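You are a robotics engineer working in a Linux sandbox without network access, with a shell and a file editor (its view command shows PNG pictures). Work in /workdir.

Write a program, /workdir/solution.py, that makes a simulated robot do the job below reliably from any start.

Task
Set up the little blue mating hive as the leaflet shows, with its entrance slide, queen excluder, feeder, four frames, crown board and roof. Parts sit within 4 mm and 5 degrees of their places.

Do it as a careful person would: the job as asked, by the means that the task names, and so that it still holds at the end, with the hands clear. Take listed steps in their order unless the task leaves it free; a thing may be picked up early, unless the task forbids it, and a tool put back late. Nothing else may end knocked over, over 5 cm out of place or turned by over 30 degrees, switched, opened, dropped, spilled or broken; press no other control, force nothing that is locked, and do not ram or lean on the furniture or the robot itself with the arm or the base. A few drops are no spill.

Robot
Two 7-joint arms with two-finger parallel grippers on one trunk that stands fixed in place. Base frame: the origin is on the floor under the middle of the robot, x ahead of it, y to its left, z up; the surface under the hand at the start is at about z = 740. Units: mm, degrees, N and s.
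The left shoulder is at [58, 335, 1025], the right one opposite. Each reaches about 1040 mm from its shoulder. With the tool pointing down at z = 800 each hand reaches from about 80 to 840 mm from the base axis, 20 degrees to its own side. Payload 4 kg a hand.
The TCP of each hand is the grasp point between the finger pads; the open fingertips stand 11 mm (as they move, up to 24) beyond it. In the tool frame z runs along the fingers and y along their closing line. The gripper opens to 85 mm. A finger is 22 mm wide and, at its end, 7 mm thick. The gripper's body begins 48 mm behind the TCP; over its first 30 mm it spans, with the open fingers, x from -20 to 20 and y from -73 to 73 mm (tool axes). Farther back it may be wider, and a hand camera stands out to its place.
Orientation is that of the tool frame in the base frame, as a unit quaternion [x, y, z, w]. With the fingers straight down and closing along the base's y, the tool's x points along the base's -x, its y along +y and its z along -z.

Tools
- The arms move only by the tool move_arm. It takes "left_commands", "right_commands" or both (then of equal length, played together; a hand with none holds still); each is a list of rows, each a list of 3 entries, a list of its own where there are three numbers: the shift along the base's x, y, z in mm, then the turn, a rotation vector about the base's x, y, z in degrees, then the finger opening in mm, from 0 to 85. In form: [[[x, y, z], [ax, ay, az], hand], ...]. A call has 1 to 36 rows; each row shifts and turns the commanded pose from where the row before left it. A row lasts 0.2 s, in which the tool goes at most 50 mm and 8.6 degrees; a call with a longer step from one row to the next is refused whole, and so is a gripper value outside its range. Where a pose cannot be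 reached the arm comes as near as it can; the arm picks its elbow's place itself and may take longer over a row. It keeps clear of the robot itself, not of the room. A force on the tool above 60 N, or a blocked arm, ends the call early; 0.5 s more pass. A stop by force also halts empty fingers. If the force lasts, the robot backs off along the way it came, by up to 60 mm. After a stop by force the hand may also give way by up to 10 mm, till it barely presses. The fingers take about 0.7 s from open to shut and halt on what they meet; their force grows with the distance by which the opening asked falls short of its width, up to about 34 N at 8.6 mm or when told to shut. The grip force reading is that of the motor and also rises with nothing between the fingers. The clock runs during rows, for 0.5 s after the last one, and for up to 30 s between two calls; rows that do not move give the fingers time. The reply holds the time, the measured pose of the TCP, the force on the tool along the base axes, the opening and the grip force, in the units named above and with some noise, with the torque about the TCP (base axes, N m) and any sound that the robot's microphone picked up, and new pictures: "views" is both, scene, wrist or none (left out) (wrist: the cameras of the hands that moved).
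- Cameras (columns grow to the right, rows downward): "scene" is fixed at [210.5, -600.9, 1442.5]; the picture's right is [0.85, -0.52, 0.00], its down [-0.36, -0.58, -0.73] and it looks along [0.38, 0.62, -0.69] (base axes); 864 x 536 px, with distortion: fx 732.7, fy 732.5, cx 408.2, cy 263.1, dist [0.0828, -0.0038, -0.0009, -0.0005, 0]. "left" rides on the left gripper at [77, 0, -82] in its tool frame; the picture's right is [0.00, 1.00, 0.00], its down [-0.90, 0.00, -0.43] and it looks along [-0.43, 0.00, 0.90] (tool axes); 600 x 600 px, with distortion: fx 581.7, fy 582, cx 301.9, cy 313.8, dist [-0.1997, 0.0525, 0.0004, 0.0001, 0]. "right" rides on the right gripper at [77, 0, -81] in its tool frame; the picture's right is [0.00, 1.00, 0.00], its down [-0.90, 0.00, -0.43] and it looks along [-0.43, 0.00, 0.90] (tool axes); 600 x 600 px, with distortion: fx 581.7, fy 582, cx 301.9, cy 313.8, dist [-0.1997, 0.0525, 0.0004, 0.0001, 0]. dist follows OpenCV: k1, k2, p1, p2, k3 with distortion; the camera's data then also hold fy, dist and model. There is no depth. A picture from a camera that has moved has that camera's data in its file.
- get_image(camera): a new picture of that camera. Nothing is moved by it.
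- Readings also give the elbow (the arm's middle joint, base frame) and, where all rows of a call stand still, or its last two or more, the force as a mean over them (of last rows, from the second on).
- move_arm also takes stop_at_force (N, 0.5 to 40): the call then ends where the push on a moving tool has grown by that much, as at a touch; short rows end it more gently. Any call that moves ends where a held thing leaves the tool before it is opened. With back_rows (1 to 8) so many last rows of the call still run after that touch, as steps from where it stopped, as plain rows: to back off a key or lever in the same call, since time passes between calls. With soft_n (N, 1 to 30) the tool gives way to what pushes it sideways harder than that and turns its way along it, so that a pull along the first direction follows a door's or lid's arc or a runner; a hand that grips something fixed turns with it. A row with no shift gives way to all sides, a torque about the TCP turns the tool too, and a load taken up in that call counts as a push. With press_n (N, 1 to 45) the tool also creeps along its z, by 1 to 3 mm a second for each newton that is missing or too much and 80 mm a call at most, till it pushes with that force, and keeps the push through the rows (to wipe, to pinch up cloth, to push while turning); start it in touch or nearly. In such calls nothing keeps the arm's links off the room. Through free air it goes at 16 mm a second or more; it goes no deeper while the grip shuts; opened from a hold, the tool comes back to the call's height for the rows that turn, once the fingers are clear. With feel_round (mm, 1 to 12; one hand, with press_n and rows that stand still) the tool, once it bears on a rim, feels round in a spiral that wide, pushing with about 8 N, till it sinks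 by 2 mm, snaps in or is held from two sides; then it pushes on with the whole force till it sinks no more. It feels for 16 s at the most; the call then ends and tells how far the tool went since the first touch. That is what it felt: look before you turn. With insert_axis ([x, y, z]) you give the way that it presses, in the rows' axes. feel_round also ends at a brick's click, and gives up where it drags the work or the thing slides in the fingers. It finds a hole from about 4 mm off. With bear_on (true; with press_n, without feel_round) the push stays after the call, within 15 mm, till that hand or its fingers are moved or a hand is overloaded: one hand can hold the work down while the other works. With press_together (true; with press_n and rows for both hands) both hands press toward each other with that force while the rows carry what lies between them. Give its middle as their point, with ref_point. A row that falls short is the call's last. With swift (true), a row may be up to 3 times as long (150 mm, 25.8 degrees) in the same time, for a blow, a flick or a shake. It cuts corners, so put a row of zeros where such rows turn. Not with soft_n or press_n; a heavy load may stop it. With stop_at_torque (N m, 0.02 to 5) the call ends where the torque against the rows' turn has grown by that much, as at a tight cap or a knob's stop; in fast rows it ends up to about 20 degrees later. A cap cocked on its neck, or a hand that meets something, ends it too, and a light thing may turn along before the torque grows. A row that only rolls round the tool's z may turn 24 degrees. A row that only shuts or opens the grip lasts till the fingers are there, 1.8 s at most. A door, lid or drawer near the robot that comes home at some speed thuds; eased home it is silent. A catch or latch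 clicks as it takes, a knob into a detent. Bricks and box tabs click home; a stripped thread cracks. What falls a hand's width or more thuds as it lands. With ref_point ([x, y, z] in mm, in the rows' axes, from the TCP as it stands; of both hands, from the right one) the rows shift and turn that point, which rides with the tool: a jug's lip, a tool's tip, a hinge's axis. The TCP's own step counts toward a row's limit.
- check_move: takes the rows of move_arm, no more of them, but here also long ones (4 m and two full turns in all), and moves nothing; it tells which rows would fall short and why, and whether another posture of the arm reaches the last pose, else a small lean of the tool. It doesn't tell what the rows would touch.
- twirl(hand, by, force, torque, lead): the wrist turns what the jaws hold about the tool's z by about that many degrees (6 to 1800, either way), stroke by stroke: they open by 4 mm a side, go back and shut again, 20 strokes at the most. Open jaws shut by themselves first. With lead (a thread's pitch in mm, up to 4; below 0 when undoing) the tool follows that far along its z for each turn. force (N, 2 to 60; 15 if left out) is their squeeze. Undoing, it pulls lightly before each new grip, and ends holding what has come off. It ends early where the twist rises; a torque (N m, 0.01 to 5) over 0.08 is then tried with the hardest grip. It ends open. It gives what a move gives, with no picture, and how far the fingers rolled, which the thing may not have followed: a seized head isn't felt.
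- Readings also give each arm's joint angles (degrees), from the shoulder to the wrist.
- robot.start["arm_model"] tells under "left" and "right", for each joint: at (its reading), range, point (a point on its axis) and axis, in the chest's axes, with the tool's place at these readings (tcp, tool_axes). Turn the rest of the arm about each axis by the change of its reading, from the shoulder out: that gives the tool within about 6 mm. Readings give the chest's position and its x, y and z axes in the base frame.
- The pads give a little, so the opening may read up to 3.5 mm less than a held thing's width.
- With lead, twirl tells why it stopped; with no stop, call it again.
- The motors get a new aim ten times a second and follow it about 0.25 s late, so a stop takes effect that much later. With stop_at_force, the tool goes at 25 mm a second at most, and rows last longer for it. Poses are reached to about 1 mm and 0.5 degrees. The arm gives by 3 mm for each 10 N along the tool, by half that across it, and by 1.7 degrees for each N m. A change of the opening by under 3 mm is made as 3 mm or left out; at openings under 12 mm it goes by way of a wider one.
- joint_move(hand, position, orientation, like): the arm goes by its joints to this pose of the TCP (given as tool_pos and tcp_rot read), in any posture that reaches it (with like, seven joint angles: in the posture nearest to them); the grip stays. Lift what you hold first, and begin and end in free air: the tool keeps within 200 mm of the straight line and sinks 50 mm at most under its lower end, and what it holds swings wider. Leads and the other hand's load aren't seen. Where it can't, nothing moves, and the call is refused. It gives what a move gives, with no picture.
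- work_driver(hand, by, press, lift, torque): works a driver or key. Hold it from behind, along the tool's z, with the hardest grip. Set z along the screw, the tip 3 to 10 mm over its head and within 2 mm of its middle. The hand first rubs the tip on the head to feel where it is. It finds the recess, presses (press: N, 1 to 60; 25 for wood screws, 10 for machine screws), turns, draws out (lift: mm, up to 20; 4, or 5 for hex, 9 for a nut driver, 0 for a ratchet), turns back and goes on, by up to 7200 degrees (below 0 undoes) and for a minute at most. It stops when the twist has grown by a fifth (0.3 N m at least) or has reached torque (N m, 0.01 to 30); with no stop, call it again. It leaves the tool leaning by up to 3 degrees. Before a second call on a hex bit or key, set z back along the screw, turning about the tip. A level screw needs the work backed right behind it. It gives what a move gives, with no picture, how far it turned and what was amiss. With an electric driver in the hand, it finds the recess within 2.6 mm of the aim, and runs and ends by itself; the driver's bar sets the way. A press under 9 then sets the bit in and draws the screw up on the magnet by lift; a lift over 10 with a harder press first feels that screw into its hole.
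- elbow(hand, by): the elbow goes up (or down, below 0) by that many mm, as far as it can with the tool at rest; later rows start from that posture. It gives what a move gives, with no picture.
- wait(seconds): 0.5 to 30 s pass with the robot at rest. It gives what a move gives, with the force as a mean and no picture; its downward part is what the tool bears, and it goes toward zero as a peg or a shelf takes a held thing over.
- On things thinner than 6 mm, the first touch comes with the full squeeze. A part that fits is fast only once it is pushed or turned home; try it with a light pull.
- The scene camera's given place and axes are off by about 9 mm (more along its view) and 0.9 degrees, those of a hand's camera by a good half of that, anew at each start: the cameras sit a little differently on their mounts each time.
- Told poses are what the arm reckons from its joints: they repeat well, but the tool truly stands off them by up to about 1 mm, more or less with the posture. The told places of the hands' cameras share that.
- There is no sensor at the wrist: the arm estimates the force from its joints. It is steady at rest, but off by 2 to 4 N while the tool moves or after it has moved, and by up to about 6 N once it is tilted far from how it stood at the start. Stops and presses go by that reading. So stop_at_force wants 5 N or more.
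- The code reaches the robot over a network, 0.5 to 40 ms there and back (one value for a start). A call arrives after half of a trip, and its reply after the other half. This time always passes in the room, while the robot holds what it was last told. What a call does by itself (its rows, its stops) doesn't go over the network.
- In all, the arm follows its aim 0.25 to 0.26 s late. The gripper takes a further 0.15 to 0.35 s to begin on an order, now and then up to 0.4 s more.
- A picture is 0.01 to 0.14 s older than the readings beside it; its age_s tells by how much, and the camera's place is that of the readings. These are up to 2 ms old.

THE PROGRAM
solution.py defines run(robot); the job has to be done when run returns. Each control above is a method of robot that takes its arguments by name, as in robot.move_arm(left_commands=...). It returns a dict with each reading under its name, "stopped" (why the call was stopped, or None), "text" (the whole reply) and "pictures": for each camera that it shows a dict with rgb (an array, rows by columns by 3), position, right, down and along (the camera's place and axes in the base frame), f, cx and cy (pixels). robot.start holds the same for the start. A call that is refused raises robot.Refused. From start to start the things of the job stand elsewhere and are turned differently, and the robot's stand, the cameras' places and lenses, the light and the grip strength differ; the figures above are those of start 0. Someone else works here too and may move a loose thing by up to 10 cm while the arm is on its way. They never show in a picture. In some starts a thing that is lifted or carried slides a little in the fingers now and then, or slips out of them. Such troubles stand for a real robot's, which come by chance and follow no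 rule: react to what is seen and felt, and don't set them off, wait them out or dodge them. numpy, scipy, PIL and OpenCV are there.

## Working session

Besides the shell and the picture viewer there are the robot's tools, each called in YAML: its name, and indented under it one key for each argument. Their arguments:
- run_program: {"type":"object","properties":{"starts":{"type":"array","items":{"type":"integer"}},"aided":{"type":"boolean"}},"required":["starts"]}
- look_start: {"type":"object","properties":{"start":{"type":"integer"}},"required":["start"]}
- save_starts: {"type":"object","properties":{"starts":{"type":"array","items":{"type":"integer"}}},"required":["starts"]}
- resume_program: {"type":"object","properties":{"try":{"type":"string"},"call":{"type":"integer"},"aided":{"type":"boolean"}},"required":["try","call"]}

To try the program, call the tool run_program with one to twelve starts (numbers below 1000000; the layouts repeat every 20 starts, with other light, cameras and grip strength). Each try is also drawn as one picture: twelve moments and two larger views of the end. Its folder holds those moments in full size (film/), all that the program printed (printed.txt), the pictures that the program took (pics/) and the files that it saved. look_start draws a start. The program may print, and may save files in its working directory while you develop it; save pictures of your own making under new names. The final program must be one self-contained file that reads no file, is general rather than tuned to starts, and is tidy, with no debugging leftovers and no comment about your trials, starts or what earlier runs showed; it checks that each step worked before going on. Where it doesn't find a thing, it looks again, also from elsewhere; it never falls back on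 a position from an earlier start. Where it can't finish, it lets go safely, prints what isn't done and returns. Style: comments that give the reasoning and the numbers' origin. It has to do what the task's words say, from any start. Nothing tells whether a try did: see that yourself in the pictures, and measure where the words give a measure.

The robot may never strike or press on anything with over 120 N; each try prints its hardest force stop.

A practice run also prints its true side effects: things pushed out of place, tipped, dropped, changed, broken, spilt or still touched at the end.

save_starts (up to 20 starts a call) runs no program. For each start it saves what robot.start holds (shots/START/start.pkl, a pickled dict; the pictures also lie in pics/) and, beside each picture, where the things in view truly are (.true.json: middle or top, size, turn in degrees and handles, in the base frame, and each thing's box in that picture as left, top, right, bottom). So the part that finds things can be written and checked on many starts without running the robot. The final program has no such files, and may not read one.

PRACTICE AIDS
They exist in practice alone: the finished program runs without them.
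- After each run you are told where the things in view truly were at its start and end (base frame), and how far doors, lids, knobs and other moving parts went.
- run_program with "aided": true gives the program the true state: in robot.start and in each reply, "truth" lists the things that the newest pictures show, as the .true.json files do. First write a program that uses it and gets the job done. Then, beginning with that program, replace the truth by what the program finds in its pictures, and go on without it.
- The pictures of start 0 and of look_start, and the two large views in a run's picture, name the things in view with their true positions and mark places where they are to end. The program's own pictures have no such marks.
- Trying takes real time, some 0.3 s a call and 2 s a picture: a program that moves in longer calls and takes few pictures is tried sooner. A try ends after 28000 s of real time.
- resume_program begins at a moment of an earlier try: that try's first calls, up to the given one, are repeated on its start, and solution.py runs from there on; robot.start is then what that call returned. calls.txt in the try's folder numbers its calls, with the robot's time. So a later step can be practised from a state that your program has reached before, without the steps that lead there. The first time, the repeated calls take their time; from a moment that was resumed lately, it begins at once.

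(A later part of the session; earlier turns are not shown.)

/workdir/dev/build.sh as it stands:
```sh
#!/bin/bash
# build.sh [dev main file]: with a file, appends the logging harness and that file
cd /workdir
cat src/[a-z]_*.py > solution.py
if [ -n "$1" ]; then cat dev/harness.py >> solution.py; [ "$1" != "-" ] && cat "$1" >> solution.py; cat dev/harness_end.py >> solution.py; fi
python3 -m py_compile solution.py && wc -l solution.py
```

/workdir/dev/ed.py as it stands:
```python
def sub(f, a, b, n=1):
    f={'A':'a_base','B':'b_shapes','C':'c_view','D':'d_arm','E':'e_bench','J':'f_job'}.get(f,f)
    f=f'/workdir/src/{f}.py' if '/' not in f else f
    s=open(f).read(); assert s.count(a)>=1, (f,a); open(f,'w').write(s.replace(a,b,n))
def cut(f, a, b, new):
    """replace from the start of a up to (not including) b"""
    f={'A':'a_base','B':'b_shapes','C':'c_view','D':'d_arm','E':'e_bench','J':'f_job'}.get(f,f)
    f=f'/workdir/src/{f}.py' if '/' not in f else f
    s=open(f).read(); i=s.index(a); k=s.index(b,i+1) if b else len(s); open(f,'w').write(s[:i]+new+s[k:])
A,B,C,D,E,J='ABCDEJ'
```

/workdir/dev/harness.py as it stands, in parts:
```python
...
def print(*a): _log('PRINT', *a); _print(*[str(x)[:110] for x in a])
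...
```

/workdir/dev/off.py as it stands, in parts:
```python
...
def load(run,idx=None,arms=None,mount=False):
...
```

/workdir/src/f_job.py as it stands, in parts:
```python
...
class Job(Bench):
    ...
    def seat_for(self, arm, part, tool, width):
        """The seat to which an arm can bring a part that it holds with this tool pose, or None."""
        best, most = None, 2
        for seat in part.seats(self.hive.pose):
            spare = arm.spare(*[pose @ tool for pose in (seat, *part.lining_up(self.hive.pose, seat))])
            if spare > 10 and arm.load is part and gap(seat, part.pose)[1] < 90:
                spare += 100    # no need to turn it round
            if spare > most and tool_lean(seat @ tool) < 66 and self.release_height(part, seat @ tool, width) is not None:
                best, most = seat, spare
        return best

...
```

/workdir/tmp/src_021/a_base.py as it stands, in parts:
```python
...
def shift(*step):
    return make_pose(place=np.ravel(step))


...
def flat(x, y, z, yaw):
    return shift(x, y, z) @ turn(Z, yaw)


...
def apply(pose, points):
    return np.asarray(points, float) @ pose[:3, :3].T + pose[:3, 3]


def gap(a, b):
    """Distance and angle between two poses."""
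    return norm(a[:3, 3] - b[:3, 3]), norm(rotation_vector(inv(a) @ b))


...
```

View /workdir/tmp/a.png

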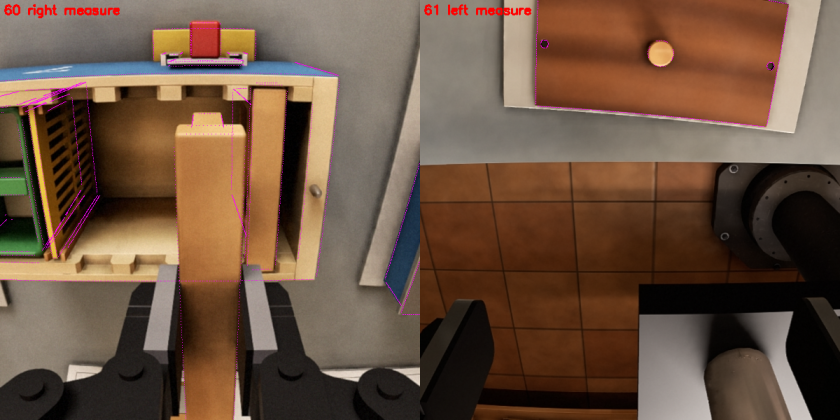

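```bash
cd /workdir/dev && python3 - <<'E'
from ed import *
sub(J,'''            if spare > 10 and arm.load is part and gap(seat, part.pose)[1] < 90:
                spare += 100    # no need to turn it round
''','''            distance, angle = gap(seat, part.pose)
            if arm.load is part and angle < 90 and spare > (4 if distance < 130 else 10):
                spare += 100    # no need to turn it round, least of all once it is lined up
''')
E
cat > t51.py <<'E'
"""truth of seated parts relative to hive, in aided runs (last view that shows them)"""
from off import *
for run in sorted(glob.glob(f'/workdir/runs/{sys.argv[1]}_*')):
    best=None
    for f in sorted(glob.glob(run+'/v[0-9]*.pkl')):
        d=pickle.load(open(f,'rb')); T=d.get('truth')
        if not T or not all(d['seated'][3:10]): continue
        T=[x for c in (T.values() if isinstance(T,dict) else [T]) for x in (c['things'] if isinstance(c,dict) else c)]
        if sum('frame' in x['name'] for x in T)>=3 and any(x['name']=='mating hive' for x in T): best=T
    if not best: continue
    h=[x for x in best if x['name']=='mating hive'][0]; H=flat(*h['centre'][:2],740,h['yaw'])@shift(0,11,0)
    print(os.path.basename(run),' '.join(f"{x['name'].split()[-1][:4]}{apply(inv(H),x['centre']).round(0).astype(int).tolist()}t{x['tilt']}y{(x['yaw']-h['yaw']+90)%180-90:.0f}" for x in best if x['name'].split()[-1] in('frame','excluder','feeder','slide')))
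E
python3 t51.py 021; python3 t51.py 020;python3 t51.py 019
```

```text
021_start15 slid[-46, -69, 47]t2y0 excl[39, 1, 60]t0y0 feed[71, 0, 60]t0y0 fram[-76, 0, 66]t0y0 fram[-45, -1, 66]t0y0 fram[-15, 0, 66]t0y0 fram[17, -1, 66]t0y0
021_start18 slid[-44, -69, 47]t2y0 excl[40, 1, 60]t180y1 feed[71, 0, 60]t0y0 fram[-76, -1, 66]t0y0 fram[-46, -1, 66]t0y0 fram[-13, 0, 66]t0y1 fram[17, -1, 66]t0y1
021_start19 slid[-46, -68, 47]t1y0 excl[40, 0, 60]t0y0 feed[71, 0, 60]t0y0 fram[-76, 0, 66]t0y0 fram[-45, 0, 66]t0y0 fram[-13, -1, 66]t0y0 fram[18, -1, 66]t0y0
021_start2 slid[-46, -68, 47]t1y0 excl[40, 0, 60]t0y0 feed[71, 1, 60]t0y1 fram[-77, 0, 66]t0y0 fram[-45, 1, 66]t0y0 fram[-14, -1, 66]t0y0 fram[17, 1, 66]t0y0
021_start6 slid[-44, -69, 47]t2y0 excl[41, 0, 60]t0y0 feed[70, 0, 60]t0y0 fram[-76, -1, 66]t0y0 fram[18, 0, 66]t0y0 fram[-45, -1, 66]t0y0 fram[-14, -1, 66]t0y0
```

```bash
cd /workdir && dev/build.sh - && cp -r src tmp/src_023
```

```text
2079 solution.py
```

run_program:
  starts: [32,33,34,35,36,37,38,39,40,43,47,50]

```text
start 32: the program crashed; ended at 205 s after 77 calls; force stops 0; side effects: hive slide is still touched; picture: runs/023_start32/film.png
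truly, at the start (base frame, mm): mating hive middle [654.0, 94.0, 801.0], turned 74.0 degrees; entrance slide middle [430.0, -302.0, 752.0], turned 47.0 degrees; queen excluder middle [595.0, -310.0, 796.0], turned -94.0 degrees; fondant feeder middle [484.0, -73.0, 796.0], turned 122.0 degrees; foundation frame middle [609.0, -99.0, 792.0], turned -94.0 degrees; foundation frame middle [605.0, -149.0, 792.0], turned -94.0 degrees; foundation frame middle [602.0, -199.0, 792.0], turned -94.0 degrees; foundation frame middle [599.0, -249.0, 792.0], turned -94.0 degrees; crown board middle [455.0, 380.0, 759.0], turned -91.0 degrees; hive roof middle [612.0, 376.0, 781.0], turned -91.0 degrees; mating hive fittings board middle [537.0, -200.0, 758.0], turned -94.0 degrees; mating hive parts board middle [540.0, 378.0, 744.0], turned -91.0 degrees
truly, at the end (base frame, mm): mating hive middle [597.0, 96.0, 801.0], turned -90.0 degrees; entrance slide middle [447.0, 40.0, 874.0], turned 179.0 degrees; queen excluder middle [595.0, -310.0, 796.0], turned -94.0 degrees; fondant feeder middle [484.0, -73.0, 796.0], turned 122.0 degrees; foundation frame middle [609.0, -99.0, 792.0], turned -94.0 degrees; foundation frame middle [605.0, -149.0, 792.0], turned -94.0 degrees; foundation frame middle [602.0, -199.0, 792.0], turned -94.0 degrees; foundation frame middle [599.0, -249.0, 792.0], turned -94.0 degrees; crown board middle [455.0, 380.0, 759.0], turned -91.0 degrees; hive roof middle [612.0, 376.0, 781.0], turned -91.0 degrees; mating hive fittings board middle [537.0, -200.0, 758.0], turned -94.0 degrees; mating hive parts board middle [540.0, 378.0, 744.0], turned -91.0 degrees; mating hive leaflet middle [881.0, 81.0, 873.0], turned -93.0 degrees
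Traceback (most recent call last):
  File "solution.py", line 2077, in run
    try: _run(robot)
         ~~~~^^^^^^^
  File "solution.py", line 1956, in run
    job.set_up()
    ~~~~~~~~~~^^
  File "solution.py", line 1933, in set_up
    self.fit(thing)
    ~~~~~~~~^^^^^^^
  File "solution.py", line 1802, in fit
    arm = self.hand_over(arm, part)
  File "solution.py", line 1657, in hand_over
    self.see_in_hand(giver, part, [taker.view(), giver.view()])
    ~~~~~~~~~~~~~~~~^^^^^^^^^^^^^^^^^^^^^^^^^^^^^^^^^^^^^^^^^^^
  File "solution.py", line 1644, in see_in_hand
    if not self.accept(part, *found[best], expected=True):
           ~~~~~~~~~~~^^^^^^^^^^^^^^^^^^^^^^^^^^^^^^^^^^^
TypeError: _acc() got an unexpected keyword argument 'expected'

start 33: the program crashed; ended at 219 s after 80 calls; force stops 0; side effects: hive slide is still touched; picture: runs/023_start33/film.png
truly, at the start (base frame, mm): mating hive middle [543.0, 48.0, 801.0], turned -171.0 degrees; entrance slide middle [496.0, -300.0, 752.0], turned -48.0 degrees; queen excluder middle [588.0, -329.0, 796.0], turned -94.0 degrees; fondant feeder middle [500.0, -126.0, 796.0], turned -165.0 degrees; foundation frame middle [603.0, -118.0, 792.0], turned -94.0 degrees; foundation frame middle [599.0, -168.0, 792.0], turned -94.0 degrees; foundation frame middle [596.0, -218.0, 792.0], turned -94.0 degrees; foundation frame middle [592.0, -268.0, 792.0], turned -94.0 degrees; crown board middle [463.0, 366.0, 759.0], turned -88.0 degrees; hive roof middle [682.0, 334.0, 779.0], turned -86.0 degrees; mating hive fittings board middle [530.0, -218.0, 758.0], turned -94.0 degrees; mating hive parts board middle [548.0, 370.0, 744.0], turned -88.0 degrees
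truly, at the end (base frame, mm): mating hive middle [559.0, 66.0, 801.0], turned -90.0 degrees; entrance slide middle [415.0, 94.0, 850.0], turned 167.0 degrees; queen excluder middle [588.0, -329.0, 796.0], turned -94.0 degrees; fondant feeder middle [500.0, -126.0, 796.0], turned -165.0 degrees; foundation frame middle [603.0, -118.0, 792.0], turned -94.0 degrees; foundation frame middle [599.0, -168.0, 792.0], turned -94.0 degrees; foundation frame middle [596.0, -218.0, 792.0], turned -94.0 degrees; foundation frame middle [592.0, -268.0, 792.0], turned -94.0 degrees; crown board middle [463.0, 366.0, 759.0], turned -88.0 degrees; hive roof middle [682.0, 334.0, 779.0], turned -86.0 degrees; mating hive parts board middle [548.0, 370.0, 744.0], turned -88.0 degrees; mating hive fittings board middle [530.0, -218.0, 758.0], turned -94.0 degrees; mating hive leaflet middle [878.0, 93.0, 873.0], turned -92.0 degrees
Traceback (most recent call last):
  File "solution.py", line 2077, in run
    try: _run(robot)
         ~~~~^^^^^^^
  File "solution.py", line 1956, in run
    job.set_up()
    ~~~~~~~~~~^^
  File "solution.py", line 1933, in set_up
    self.fit(thing)
    ~~~~~~~~^^^^^^^
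  File "solution.py", line 1802, in fit
    arm = self.hand_over(arm, part)
  File "solution.py", line 1657, in hand_over
    self.see_in_hand(giver, part, [taker.view(), giver.view()])
    ~~~~~~~~~~~~~~~~^^^^^^^^^^^^^^^^^^^^^^^^^^^^^^^^^^^^^^^^^^^
  File "solution.py", line 1644, in see_in_hand
    if not self.accept(part, *found[best], expected=True):
           ~~~~~~~~~~~^^^^^^^^^^^^^^^^^^^^^^^^^^^^^^^^^^^
TypeError: _acc() got an unexpected keyword argument 'expected'

start 34: the program crashed; ended at 213 s after 78 calls; force stops 0; side effects: hive slide is still touched; picture: runs/023_start34/film.png
truly, at the start (base frame, mm): mating hive middle [659.0, 20.0, 801.0], turned -3.0 degrees; entrance slide middle [547.0, -323.0, 752.0], turned 49.0 degrees; queen excluder middle [648.0, -420.0, 796.0], turned -92.0 degrees; fondant feeder middle [512.0, -198.0, 796.0], turned 24.0 degrees; foundation frame middle [655.0, -209.0, 792.0], turned -92.0 degrees; foundation frame middle [653.0, -259.0, 792.0], turned -92.0 degrees; foundation frame middle [652.0, -309.0, 792.0], turned -92.0 degrees; foundation frame middle [650.0, -359.0, 792.0], turned -92.0 degrees; crown board middle [511.0, 299.0, 759.0], turned -97.0 degrees; hive roof middle [667.0, 278.0, 781.0], turned -97.0 degrees; mating hive fittings board middle [587.0, -312.0, 758.0], turned -92.0 degrees; mating hive parts board middle [595.0, 288.0, 744.0], turned -97.0 degrees
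truly, at the end (base frame, mm): mating hive middle [615.0, -2.0, 801.0], turned -90.0 degrees; entrance slide middle [470.0, 37.0, 851.0], turned 165.0 degrees; queen excluder middle [648.0, -420.0, 796.0], turned -92.0 degrees; fondant feeder middle [512.0, -198.0, 796.0], turned 24.0 degrees; foundation frame middle [655.0, -209.0, 792.0], turned -92.0 degrees; foundation frame middle [653.0, -259.0, 792.0], turned -92.0 degrees; foundation frame middle [652.0, -309.0, 792.0], turned -92.0 degrees; foundation frame middle [650.0, -359.0, 792.0], turned -92.0 degrees; crown board middle [511.0, 299.0, 759.0], turned -97.0 degrees; hive roof middle [667.0, 278.0, 781.0], turned -97.0 degrees; mating hive parts board middle [595.0, 288.0, 744.0], turned -97.0 degrees; mating hive fittings board middle [587.0, -312.0, 758.0], turned -92.0 degrees; mating hive leaflet middle [928.0, 38.0, 873.0], turned -94.0 degrees
Traceback (most recent call last):
  File "solution.py", line 2077, in run
    try: _run(robot)
         ~~~~^^^^^^^
  File "solution.py", line 1956, in run
    job.set_up()
    ~~~~~~~~~~^^
  File "solution.py", line 1933, in set_up
    self.fit(thing)
    ~~~~~~~~^^^^^^^
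  File "solution.py", line 1802, in fit
    arm = self.hand_over(arm, part)
  File "solution.py", line 1657, in hand_over
    self.see_in_hand(giver, part, [taker.view(), giver.view()])
    ~~~~~~~~~~~~~~~~^^^^^^^^^^^^^^^^^^^^^^^^^^^^^^^^^^^^^^^^^^^
  File "solution.py", line 1644, in see_in_hand
    if not self.accept(part, *found[best], expected=True):
           ~~~~~~~~~~~^^^^^^^^^^^^^^^^^^^^^^^^^^^^^^^^^^^
TypeError: _acc() got an unexpected keyword argument 'expected'

start 35: the program crashed; ended at 219 s after 79 calls; force stops 0; side effects: hive slide is still touched; picture: runs/023_start35/film.png
truly, at the start (base frame, mm): mating hive middle [531.0, 90.0, 801.0], turned -103.0 degrees; entrance slide middle [354.0, -214.0, 752.0], turned -123.0 degrees; queen excluder middle [515.0, -328.0, 796.0], turned -89.0 degrees; fondant feeder middle [349.0, -109.0, 796.0], turned -157.0 degrees; foundation frame middle [511.0, -117.0, 792.0], turned -89.0 degrees; foundation frame middle [512.0, -167.0, 792.0], turned -89.0 degrees; foundation frame middle [513.0, -217.0, 792.0], turned -89.0 degrees; foundation frame middle [514.0, -267.0, 792.0], turned -89.0 degrees; crown board middle [367.0, 392.0, 759.0], turned -90.0 degrees; hive roof middle [524.0, 391.0, 781.0], turned -90.0 degrees; mating hive fittings board middle [448.0, -223.0, 758.0], turned -89.0 degrees; mating hive parts board middle [452.0, 391.0, 744.0], turned -90.0 degrees
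truly, at the end (base frame, mm): mating hive middle [476.0, 46.0, 801.0], turned -90.0 degrees; entrance slide middle [404.0, -248.0, 901.0], turned -178.0 degrees; queen excluder middle [515.0, -328.0, 796.0], turned -89.0 degrees; fondant feeder middle [349.0, -109.0, 796.0], turned -157.0 degrees; foundation frame middle [511.0, -117.0, 792.0], turned -89.0 degrees; foundation frame middle [512.0, -167.0, 792.0], turned -89.0 degrees; foundation frame middle [513.0, -217.0, 792.0], turned -89.0 degrees; foundation frame middle [514.0, -267.0, 792.0], turned -89.0 degrees; crown board middle [367.0, 392.0, 759.0], turned -90.0 degrees; hive roof middle [524.0, 391.0, 781.0], turned -90.0 degrees; mating hive fittings board middle [448.0, -223.0, 758.0], turned -89.0 degrees; mating hive leaflet middle [781.0, -27.0, 873.0], turned -102.0 degrees
Traceback (most recent call last):
  File "solution.py", line 2077, in run
    try: _run(robot)
         ~~~~^^^^^^^
  File "solution.py", line 1956, in run
    job.set_up()
    ~~~~~~~~~~^^
  File "solution.py", line 1933, in set_up
    self.fit(thing)
    ~~~~~~~~^^^^^^^
  File "solution.py", line 1802, in fit
    arm = self.hand_over(arm, part)
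  File "solution.py", line 1657, in hand_over
    self.see_in_hand(giver, part, [taker.view(), giver.view()])
    ~~~~~~~~~~~~~~~~^^^^^^^^^^^^^^^^^^^^^^^^^^^^^^^^^^^^^^^^^^^
  File "solution.py", line 1644, in see_in_hand
    if not self.accept(part, *found[best], expected=True):
           ~~~~~~~~~~~^^^^^^^^^^^^^^^^^^^^^^^^^^^^^^^^^^^
TypeError: _acc() got an unexpected keyword argument 'expected'

start 36: the program crashed; ended at 216 s after 80 calls; force stops 0; side effects: hive slide is still touched; picture: runs/023_start36/film.png
truly, at the start (base frame, mm): mating hive middle [424.0, 38.0, 801.0], turned 53.0 degrees; entrance slide middle [415.0, -384.0, 750.0], turned 169.0 degrees; queen excluder middle [510.0, -371.0, 796.0], turned -90.0 degrees; fondant feeder middle [386.0, -211.0, 796.0], turned -19.0 degrees; foundation frame middle [510.0, -160.0, 792.0], turned -90.0 degrees; foundation frame middle [510.0, -210.0, 792.0], turned -90.0 degrees; foundation frame middle [510.0, -260.0, 792.0], turned -90.0 degrees; foundation frame middle [510.0, -310.0, 792.0], turned -90.0 degrees; crown board middle [346.0, 311.0, 759.0], turned 73.0 degrees; hive roof middle [517.0, 325.0, 781.0], turned -90.0 degrees; mating hive fittings board middle [445.0, -265.0, 758.0], turned -90.0 degrees; mating hive leaflet middle [761.0, 83.0, 873.0], turned -91.0 degrees; mating hive parts board middle [445.0, 325.0, 744.0], turned -90.0 degrees
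truly, at the end (base frame, mm): mating hive middle [473.0, 15.0, 801.0], turned -90.0 degrees; entrance slide middle [346.0, 26.0, 912.0], turned 174.0 degrees; queen excluder middle [510.0, -371.0, 796.0], turned -90.0 degrees; fondant feeder middle [386.0, -211.0, 796.0], turned -19.0 degrees; foundation frame middle [510.0, -160.0, 792.0], turned -90.0 degrees; foundation frame middle [510.0, -210.0, 792.0], turned -90.0 degrees; foundation frame middle [510.0, -260.0, 792.0], turned -90.0 degrees; foundation frame middle [510.0, -310.0, 792.0], turned -90.0 degrees; crown board middle [346.0, 311.0, 759.0], turned 73.0 degrees; hive roof middle [517.0, 325.0, 781.0], turned -90.0 degrees; mating hive parts board middle [445.0, 325.0, 744.0], turned -90.0 degrees; mating hive fittings board middle [445.0, -265.0, 758.0], turned -90.0 degrees; mating hive leaflet middle [761.0, 83.0, 873.0], turned -91.0 degrees
Traceback (most recent call last):
  File "solution.py", line 2077, in run
    try: _run(robot)
         ~~~~^^^^^^^
  File "solution.py", line 1956, in run
    job.set_up()
    ~~~~~~~~~~^^
  File "solution.py", line 1933, in set_up
    self.fit(thing)
    ~~~~~~~~^^^^^^^
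  File "solution.py", line 1802, in fit
    arm = self.hand_over(arm, part)
  File "solution.py", line 1657, in hand_over
    self.see_in_hand(giver, part, [taker.view(), giver.view()])
    ~~~~~~~~~~~~~~~~^^^^^^^^^^^^^^^^^^^^^^^^^^^^^^^^^^^^^^^^^^^
  File "solution.py", line 1644, in see_in_hand
    if not self.accept(part, *found[best], expected=True):
           ~~~~~~~~~~~^^^^^^^^^^^^^^^^^^^^^^^^^^^^^^^^^^^
TypeError: _acc() got an unexpected keyword argument 'expected'

start 37: the program crashed; ended at 170 s after 57 calls; force stops 0; side effects: hive slide is still touched; picture: runs/023_start37/film.png
truly, at the start (base frame, mm): mating hive middle [439.0, 86.0, 801.0], turned -95.0 degrees; entrance slide middle [350.0, -275.0, 769.0], turned -45.0 degrees; queen excluder middle [480.0, -324.0, 796.0], turned -89.0 degrees; fondant feeder middle [352.0, -101.0, 796.0], turned -63.0 degrees; foundation frame middle [477.0, -113.0, 792.0], turned -89.0 degrees; foundation frame middle [478.0, -163.0, 792.0], turned -89.0 degrees; foundation frame middle [478.0, -213.0, 792.0], turned -89.0 degrees; foundation frame middle [479.0, -263.0, 792.0], turned -89.0 degrees; crown board middle [364.0, 387.0, 759.0], turned -89.0 degrees; hive roof middle [521.0, 391.0, 781.0], turned -89.0 degrees; mating hive fittings board middle [413.0, -219.0, 758.0], turned -89.0 degrees; mating hive parts board middle [449.0, 389.0, 744.0], turned -89.0 degrees
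truly, at the end (base frame, mm): mating hive middle [439.0, 86.0, 801.0], turned -95.0 degrees; entrance slide middle [368.0, -221.0, 898.0], turned -177.0 degrees; queen excluder middle [480.0, -323.0, 796.0], turned -89.0 degrees; fondant feeder middle [352.0, -101.0, 796.0], turned -63.0 degrees; foundation frame middle [477.0, -113.0, 792.0], turned -89.0 degrees; foundation frame middle [478.0, -163.0, 792.0], turned -89.0 degrees; foundation frame middle [478.0, -213.0, 792.0], turned -89.0 degrees; foundation frame middle [479.0, -263.0, 792.0], turned -89.0 degrees; crown board middle [364.0, 387.0, 759.0], turned -89.0 degrees; hive roof middle [521.0, 391.0, 781.0], turned -89.0 degrees; mating hive fittings board middle [413.0, -219.0, 758.0], turned -89.0 degrees; mating hive leaflet middle [783.0, -14.0, 873.0], turned -85.0 degrees
Traceback (most recent call last):
  File "solution.py", line 2077, in run
    try: _run(robot)
         ~~~~^^^^^^^
  File "solution.py", line 1956, in run
    job.set_up()
    ~~~~~~~~~~^^
  File "solution.py", line 1933, in set_up
    self.fit(thing)
    ~~~~~~~~^^^^^^^
  File "solution.py", line 1802, in fit
    arm = self.hand_over(arm, part)
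  File "solution.py", line 1657, in hand_over
    self.see_in_hand(giver, part, [taker.view(), giver.view()])
    ~~~~~~~~~~~~~~~~^^^^^^^^^^^^^^^^^^^^^^^^^^^^^^^^^^^^^^^^^^^
  File "solution.py", line 1644, in see_in_hand
    if not self.accept(part, *found[best], expected=True):
           ~~~~~~~~~~~^^^^^^^^^^^^^^^^^^^^^^^^^^^^^^^^^^^
TypeError: _acc() got an unexpected keyword argument 'expected'

start 38: the program crashed; ended at 200 s after 76 calls; force stops 0; side effects: hive slide is still touched; picture: runs/023_start38/film.png
truly, at the start (base frame, mm): mating hive middle [461.0, -39.0, 801.0], turned -15.0 degrees; entrance slide middle [451.0, -443.0, 749.0], turned 149.0 degrees; queen excluder middle [551.0, -413.0, 796.0], turned -95.0 degrees; fondant feeder middle [473.0, -208.0, 796.0], turned 170.0 degrees; foundation frame middle [569.0, -203.0, 792.0], turned -95.0 degrees; foundation frame middle [564.0, -252.0, 792.0], turned -95.0 degrees; foundation frame middle [560.0, -302.0, 792.0], turned -95.0 degrees; foundation frame middle [556.0, -352.0, 792.0], turned -95.0 degrees; crown board middle [418.0, 281.0, 759.0], turned -95.0 degrees; hive roof middle [575.0, 268.0, 781.0], turned -95.0 degrees; mating hive fittings board middle [495.0, -302.0, 758.0], turned -95.0 degrees; mating hive parts board middle [503.0, 274.0, 744.0], turned -95.0 degrees; mating hive leaflet middle [820.0, 76.0, 873.0], turned -98.0 degrees
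truly, at the end (base frame, mm): mating hive middle [521.0, 0.0, 801.0], turned -90.0 degrees; entrance slide middle [434.0, -343.0, 887.0], turned 162.0 degrees; queen excluder middle [551.0, -413.0, 796.0], turned -95.0 degrees; fondant feeder middle [473.0, -208.0, 796.0], turned 170.0 degrees; foundation frame middle [569.0, -203.0, 792.0], turned -95.0 degrees; foundation frame middle [564.0, -252.0, 792.0], turned -95.0 degrees; foundation frame middle [560.0, -302.0, 792.0], turned -95.0 degrees; foundation frame middle [556.0, -352.0, 792.0], turned -95.0 degrees; crown board middle [418.0, 281.0, 759.0], turned -95.0 degrees; hive roof middle [575.0, 268.0, 781.0], turned -95.0 degrees; mating hive fittings board middle [495.0, -302.0, 758.0], turned -95.0 degrees
Traceback (most recent call last):
  File "solution.py", line 2077, in run
    try: _run(robot)
         ~~~~^^^^^^^
  File "solution.py", line 1956, in run
    job.set_up()
    ~~~~~~~~~~^^
  File "solution.py", line 1933, in set_up
    self.fit(thing)
    ~~~~~~~~^^^^^^^
  File "solution.py", line 1802, in fit
    arm = self.hand_over(arm, part)
  File "solution.py", line 1657, in hand_over
    self.see_in_hand(giver, part, [taker.view(), giver.view()])
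    ~~~~~~~~~~~~~~~~^^^^^^^^^^^^^^^^^^^^^^^^^^^^^^^^^^^^^^^^^^^
  File "solution.py", line 1644, in see_in_hand
    if not self.accept(part, *found[best], expected=True):
           ~~~~~~~~~~~^^^^^^^^^^^^^^^^^^^^^^^^^^^^^^^^^^^
TypeError: _acc() got an unexpected keyword argument 'expected'

start 39: the program crashed; ended at 206 s after 73 calls; force stops 0; side effects: hive slide is still touched; picture: runs/023_start39/film.png
truly, at the start (base frame, mm): mating hive middle [603.0, 105.0, 801.0], turned 151.0 degrees; entrance slide middle [513.0, -219.0, 752.0], turned 23.0 degrees; queen excluder middle [675.0, -323.0, 796.0], turned -89.0 degrees; fondant feeder middle [521.0, -95.0, 796.0], turned 40.0 degrees; foundation frame middle [670.0, -112.0, 792.0], turned -89.0 degrees; foundation frame middle [671.0, -162.0, 792.0], turned -89.0 degrees; foundation frame middle [672.0, -212.0, 792.0], turned -89.0 degrees; foundation frame middle [673.0, -262.0, 792.0], turned -89.0 degrees; crown board middle [515.0, 382.0, 759.0], turned -90.0 degrees; hive roof middle [659.0, 396.0, 781.0], turned -89.0 degrees; mating hive parts board middle [587.0, 396.0, 744.0], turned -89.0 degrees; mating hive fittings board middle [607.0, -219.0, 758.0], turned -89.0 degrees
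truly, at the end (base frame, mm): mating hive middle [573.0, 107.0, 801.0], turned -90.0 degrees; entrance slide middle [557.0, -243.0, 901.0], turned 175.0 degrees; queen excluder middle [675.0, -323.0, 796.0], turned -89.0 degrees; fondant feeder middle [521.0, -95.0, 796.0], turned 40.0 degrees; foundation frame middle [670.0, -112.0, 792.0], turned -89.0 degrees; foundation frame middle [671.0, -162.0, 792.0], turned -89.0 degrees; foundation frame middle [672.0, -212.0, 792.0], turned -89.0 degrees; foundation frame middle [673.0, -262.0, 792.0], turned -89.0 degrees; crown board middle [515.0, 382.0, 759.0], turned -90.0 degrees; hive roof middle [659.0, 396.0, 781.0], turned -89.0 degrees; mating hive fittings board middle [607.0, -219.0, 758.0], turned -89.0 degrees
Traceback (most recent call last):
  File "solution.py", line 2077, in run
    try: _run(robot)
         ~~~~^^^^^^^
  File "solution.py", line 1956, in run
    job.set_up()
    ~~~~~~~~~~^^
  File "solution.py", line 1933, in set_up
    self.fit(thing)
    ~~~~~~~~^^^^^^^
  File "solution.py", line 1802, in fit
    arm = self.hand_over(arm, part)
  File "solution.py", line 1657, in hand_over
    self.see_in_hand(giver, part, [taker.view(), giver.view()])
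    ~~~~~~~~~~~~~~~~^^^^^^^^^^^^^^^^^^^^^^^^^^^^^^^^^^^^^^^^^^^
  File "solution.py", line 1644, in see_in_hand
    if not self.accept(part, *found[best], expected=True):
           ~~~~~~~~~~~^^^^^^^^^^^^^^^^^^^^^^^^^^^^^^^^^^^
TypeError: _acc() got an unexpected keyword argument 'expected'

start 40: the program crashed; ended at 458 s after 181 calls; force stops 0; side effects: hive slide is still touched; picture: runs/023_start40/film.png
truly, at the start (base frame, mm): mating hive middle [614.0, 83.0, 801.0], turned 98.0 degrees; entrance slide middle [524.0, -292.0, 752.0], turned -16.0 degrees; queen excluder middle [625.0, -320.0, 796.0], turned -88.0 degrees; fondant feeder middle [468.0, -94.0, 796.0], turned -174.0 degrees; foundation frame middle [616.0, -109.0, 792.0], turned -88.0 degrees; foundation frame middle [618.0, -159.0, 792.0], turned -88.0 degrees; foundation frame middle [620.0, -209.0, 792.0], turned -88.0 degrees; foundation frame middle [622.0, -259.0, 792.0], turned -88.0 degrees; crown board middle [449.0, 395.0, 759.0], turned -93.0 degrees; hive roof middle [606.0, 386.0, 781.0], turned -93.0 degrees; mating hive fittings board middle [556.0, -217.0, 758.0], turned -88.0 degrees; mating hive parts board middle [534.0, 390.0, 744.0], turned -93.0 degrees
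truly, at the end (base frame, mm): mating hive middle [574.0, 76.0, 801.0], turned -91.0 degrees; entrance slide middle [465.0, -237.0, 868.0], turned 169.0 degrees; queen excluder middle [625.0, -320.0, 796.0], turned -88.0 degrees; fondant feeder middle [468.0, -94.0, 796.0], turned -174.0 degrees; foundation frame middle [616.0, -109.0, 792.0], turned -88.0 degrees; foundation frame middle [618.0, -159.0, 792.0], turned -88.0 degrees; foundation frame middle [620.0, -209.0, 792.0], turned -88.0 degrees; foundation frame middle [622.0, -259.0, 792.0], turned -88.0 degrees; crown board middle [449.0, 395.0, 759.0], turned -93.0 degrees; hive roof middle [606.0, 386.0, 781.0], turned -93.0 degrees; mating hive fittings board middle [556.0, -217.0, 758.0], turned -88.0 degrees; mating hive leaflet middle [873.0, -20.0, 873.0], turned -94.0 degrees
Traceback (most recent call last):
  File "solution.py", line 2077, in run
    try: _run(robot)
         ~~~~^^^^^^^
  File "solution.py", line 1956, in run
    job.set_up()
    ~~~~~~~~~~^^
  File "solution.py", line 1933, in set_up
    self.fit(thing)
    ~~~~~~~~^^^^^^^
  File "solution.py", line 1802, in fit
    arm = self.hand_over(arm, part)
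  File "solution.py", line 1657, in hand_over
    self.see_in_hand(giver, part, [taker.view(), giver.view()])
    ~~~~~~~~~~~~~~~~^^^^^^^^^^^^^^^^^^^^^^^^^^^^^^^^^^^^^^^^^^^
  File "solution.py", line 1644, in see_in_hand
    if not self.accept(part, *found[best], expected=True):
           ~~~~~~~~~~~^^^^^^^^^^^^^^^^^^^^^^^^^^^^^^^^^^^
TypeError: _acc() got an unexpected keyword argument 'expected'

start 43: the program crashed; ended at 215 s after 80 calls; force stops 0; side effects: hive slide is still touched; picture: runs/023_start43/film.png
truly, at the start (base frame, mm): mating hive middle [526.0, 26.0, 801.0], turned 162.0 degrees; entrance slide middle [446.0, -264.0, 752.0], turned 32.0 degrees; queen excluder middle [546.0, -380.0, 796.0], turned -94.0 degrees; fondant feeder middle [396.0, -172.0, 796.0], turned 73.0 degrees; foundation frame middle [561.0, -169.0, 792.0], turned -94.0 degrees; foundation frame middle [557.0, -219.0, 792.0], turned -94.0 degrees; foundation frame middle [554.0, -269.0, 792.0], turned -94.0 degrees; foundation frame middle [551.0, -319.0, 792.0], turned -94.0 degrees; crown board middle [412.0, 330.0, 759.0], turned -83.0 degrees; hive roof middle [568.0, 348.0, 781.0], turned -83.0 degrees; mating hive fittings board middle [489.0, -269.0, 758.0], turned -94.0 degrees; mating hive parts board middle [496.0, 340.0, 744.0], turned -83.0 degrees
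truly, at the end (base frame, mm): mating hive middle [517.0, 15.0, 801.0], turned -91.0 degrees; entrance slide middle [438.0, -299.0, 894.0], turned 3.0 degrees; queen excluder middle [546.0, -380.0, 796.0], turned -94.0 degrees; fondant feeder middle [396.0, -172.0, 796.0], turned 73.0 degrees; foundation frame middle [561.0, -169.0, 792.0], turned -94.0 degrees; foundation frame middle [557.0, -219.0, 792.0], turned -94.0 degrees; foundation frame middle [554.0, -269.0, 792.0], turned -94.0 degrees; foundation frame middle [551.0, -319.0, 792.0], turned -94.0 degrees; crown board middle [412.0, 330.0, 759.0], turned -83.0 degrees; hive roof middle [568.0, 348.0, 781.0], turned -83.0 degrees; mating hive fittings board middle [489.0, -269.0, 758.0], turned -94.0 degrees
Traceback (most recent call last):
  File "solution.py", line 2077, in run
    try: _run(robot)
         ~~~~^^^^^^^
  File "solution.py", line 1956, in run
    job.set_up()
    ~~~~~~~~~~^^
  File "solution.py", line 1933, in set_up
    self.fit(thing)
    ~~~~~~~~^^^^^^^
  File "solution.py", line 1802, in fit
    arm = self.hand_over(arm, part)
  File "solution.py", line 1657, in hand_over
    self.see_in_hand(giver, part, [taker.view(), giver.view()])
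    ~~~~~~~~~~~~~~~~^^^^^^^^^^^^^^^^^^^^^^^^^^^^^^^^^^^^^^^^^^^
  File "solution.py", line 1644, in see_in_hand
    if not self.accept(part, *found[best], expected=True):
           ~~~~~~~~~~~^^^^^^^^^^^^^^^^^^^^^^^^^^^^^^^^^^^
TypeError: _acc() got an unexpected keyword argument 'expected'

start 47: the program crashed; ended at 222 s after 82 calls; force stops 0; side effects: hive slide is still touched; picture: runs/023_start47/film.png
truly, at the start (base frame, mm): mating hive middle [513.0, 27.0, 801.0], turned -133.0 degrees; entrance slide middle [440.0, -313.0, 761.0], turned -26.0 degrees; queen excluder middle [609.0, -364.0, 796.0], turned -87.0 degrees; fondant feeder middle [497.0, -219.0, 796.0], turned 13.0 degrees; foundation frame middle [597.0, -155.0, 792.0], turned -87.0 degrees; foundation frame middle [600.0, -205.0, 792.0], turned -87.0 degrees; foundation frame middle [603.0, -255.0, 792.0], turned -87.0 degrees; foundation frame middle [606.0, -305.0, 792.0], turned -87.0 degrees; crown board middle [465.0, 346.0, 759.0], turned -100.0 degrees; hive roof middle [619.0, 318.0, 781.0], turned -100.0 degrees; mating hive fittings board middle [538.0, -264.0, 758.0], turned -87.0 degrees; mating hive parts board middle [548.0, 331.0, 744.0], turned -100.0 degrees; mating hive leaflet middle [879.0, 37.0, 873.0], turned -101.0 degrees
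truly, at the end (base frame, mm): mating hive middle [566.0, 13.0, 801.0], turned -91.0 degrees; entrance slide middle [440.0, 142.0, 861.0], turned -15.0 degrees; fondant feeder middle [497.0, -219.0, 796.0], turned 13.0 degrees; foundation frame middle [597.0, -155.0, 792.0], turned -87.0 degrees; crown board middle [465.0, 346.0, 759.0], turned -100.0 degrees; hive roof middle [619.0, 318.0, 781.0], turned -100.0 degrees; mating hive parts board middle [548.0, 331.0, 744.0], turned -100.0 degrees; mating hive fittings board middle [538.0, -264.0, 758.0], turned -87.0 degrees; mating hive leaflet middle [879.0, 37.0, 873.0], turned -101.0 degrees
Traceback (most recent call last):
  File "solution.py", line 2077, in run
    try: _run(robot)
         ~~~~^^^^^^^
  File "solution.py", line 1956, in run
    job.set_up()
    ~~~~~~~~~~^^
  File "solution.py", line 1933, in set_up
    self.fit(thing)
    ~~~~~~~~^^^^^^^
  File "solution.py", line 1802, in fit
    arm = self.hand_over(arm, part)
  File "solution.py", line 1657, in hand_over
    self.see_in_hand(giver, part, [taker.view(), giver.view()])
    ~~~~~~~~~~~~~~~~^^^^^^^^^^^^^^^^^^^^^^^^^^^^^^^^^^^^^^^^^^^
  File "solution.py", line 1644, in see_in_hand
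    if not self.accept(part, *found[best], expected=True):
           ~~~~~~~~~~~^^^^^^^^^^^^^^^^^^^^^^^^^^^^^^^^^^^
TypeError: _acc() got an unexpected keyword argument 'expected'

start 50: the program crashed; ended at 204 s after 78 calls; force stops 0; side effects: hive slide is still touched; picture: runs/023_start50/film.png
truly, at the start (base frame, mm): mating hive middle [592.0, -39.0, 801.0], turned -96.0 degrees; entrance slide middle [624.0, -463.0, 749.0], turned -166.0 degrees; queen excluder middle [723.0, -421.0, 796.0], turned -88.0 degrees; fondant feeder middle [565.0, -256.0, 796.0], turned -51.0 degrees; foundation frame middle [715.0, -210.0, 792.0], turned -88.0 degrees; foundation frame middle [717.0, -260.0, 792.0], turned -88.0 degrees; foundation frame middle [719.0, -310.0, 792.0], turned -88.0 degrees; foundation frame middle [721.0, -360.0, 792.0], turned -88.0 degrees; crown board middle [562.0, 248.0, 759.0], turned -84.0 degrees; hive roof middle [718.0, 264.0, 781.0], turned -84.0 degrees; mating hive parts board middle [647.0, 257.0, 744.0], turned -84.0 degrees; mating hive fittings board middle [654.0, -318.0, 758.0], turned -88.0 degrees
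truly, at the end (base frame, mm): mating hive middle [664.0, -20.0, 801.0], turned -90.0 degrees; entrance slide middle [590.0, -345.0, 964.0], turned 169.0 degrees; queen excluder middle [723.0, -421.0, 796.0], turned -88.0 degrees; fondant feeder middle [565.0, -256.0, 796.0], turned -51.0 degrees; foundation frame middle [715.0, -210.0, 792.0], turned -88.0 degrees; foundation frame middle [717.0, -260.0, 792.0], turned -88.0 degrees; foundation frame middle [719.0, -310.0, 792.0], turned -88.0 degrees; foundation frame middle [721.0, -360.0, 792.0], turned -88.0 degrees; crown board middle [562.0, 248.0, 759.0], turned -84.0 degrees; hive roof middle [718.0, 264.0, 781.0], turned -84.0 degrees; mating hive fittings board middle [654.0, -318.0, 758.0], turned -88.0 degrees; mating hive leaflet middle [978.0, -126.0, 873.0], turned -97.0 degrees
Traceback (most recent call last):
  File "solution.py", line 2077, in run
    try: _run(robot)
         ~~~~^^^^^^^
  File "solution.py", line 1956, in run
    job.set_up()
    ~~~~~~~~~~^^
  File "solution.py", line 1933, in set_up
    self.fit(thing)
    ~~~~~~~~^^^^^^^
  File "solution.py", line 1802, in fit
    arm = self.hand_over(arm, part)
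  File "solution.py", line 1657, in hand_over
    self.see_in_hand(giver, part, [taker.view(), giver.view()])
    ~~~~~~~~~~~~~~~~^^^^^^^^^^^^^^^^^^^^^^^^^^^^^^^^^^^^^^^^^^^
  File "solution.py", line 1644, in see_in_hand
    if not self.accept(part, *found[best], expected=True):
           ~~~~~~~~~~~^^^^^^^^^^^^^^^^^^^^^^^^^^^^^^^^^^^
TypeError: _acc() got an unexpected keyword argument 'expected'
```

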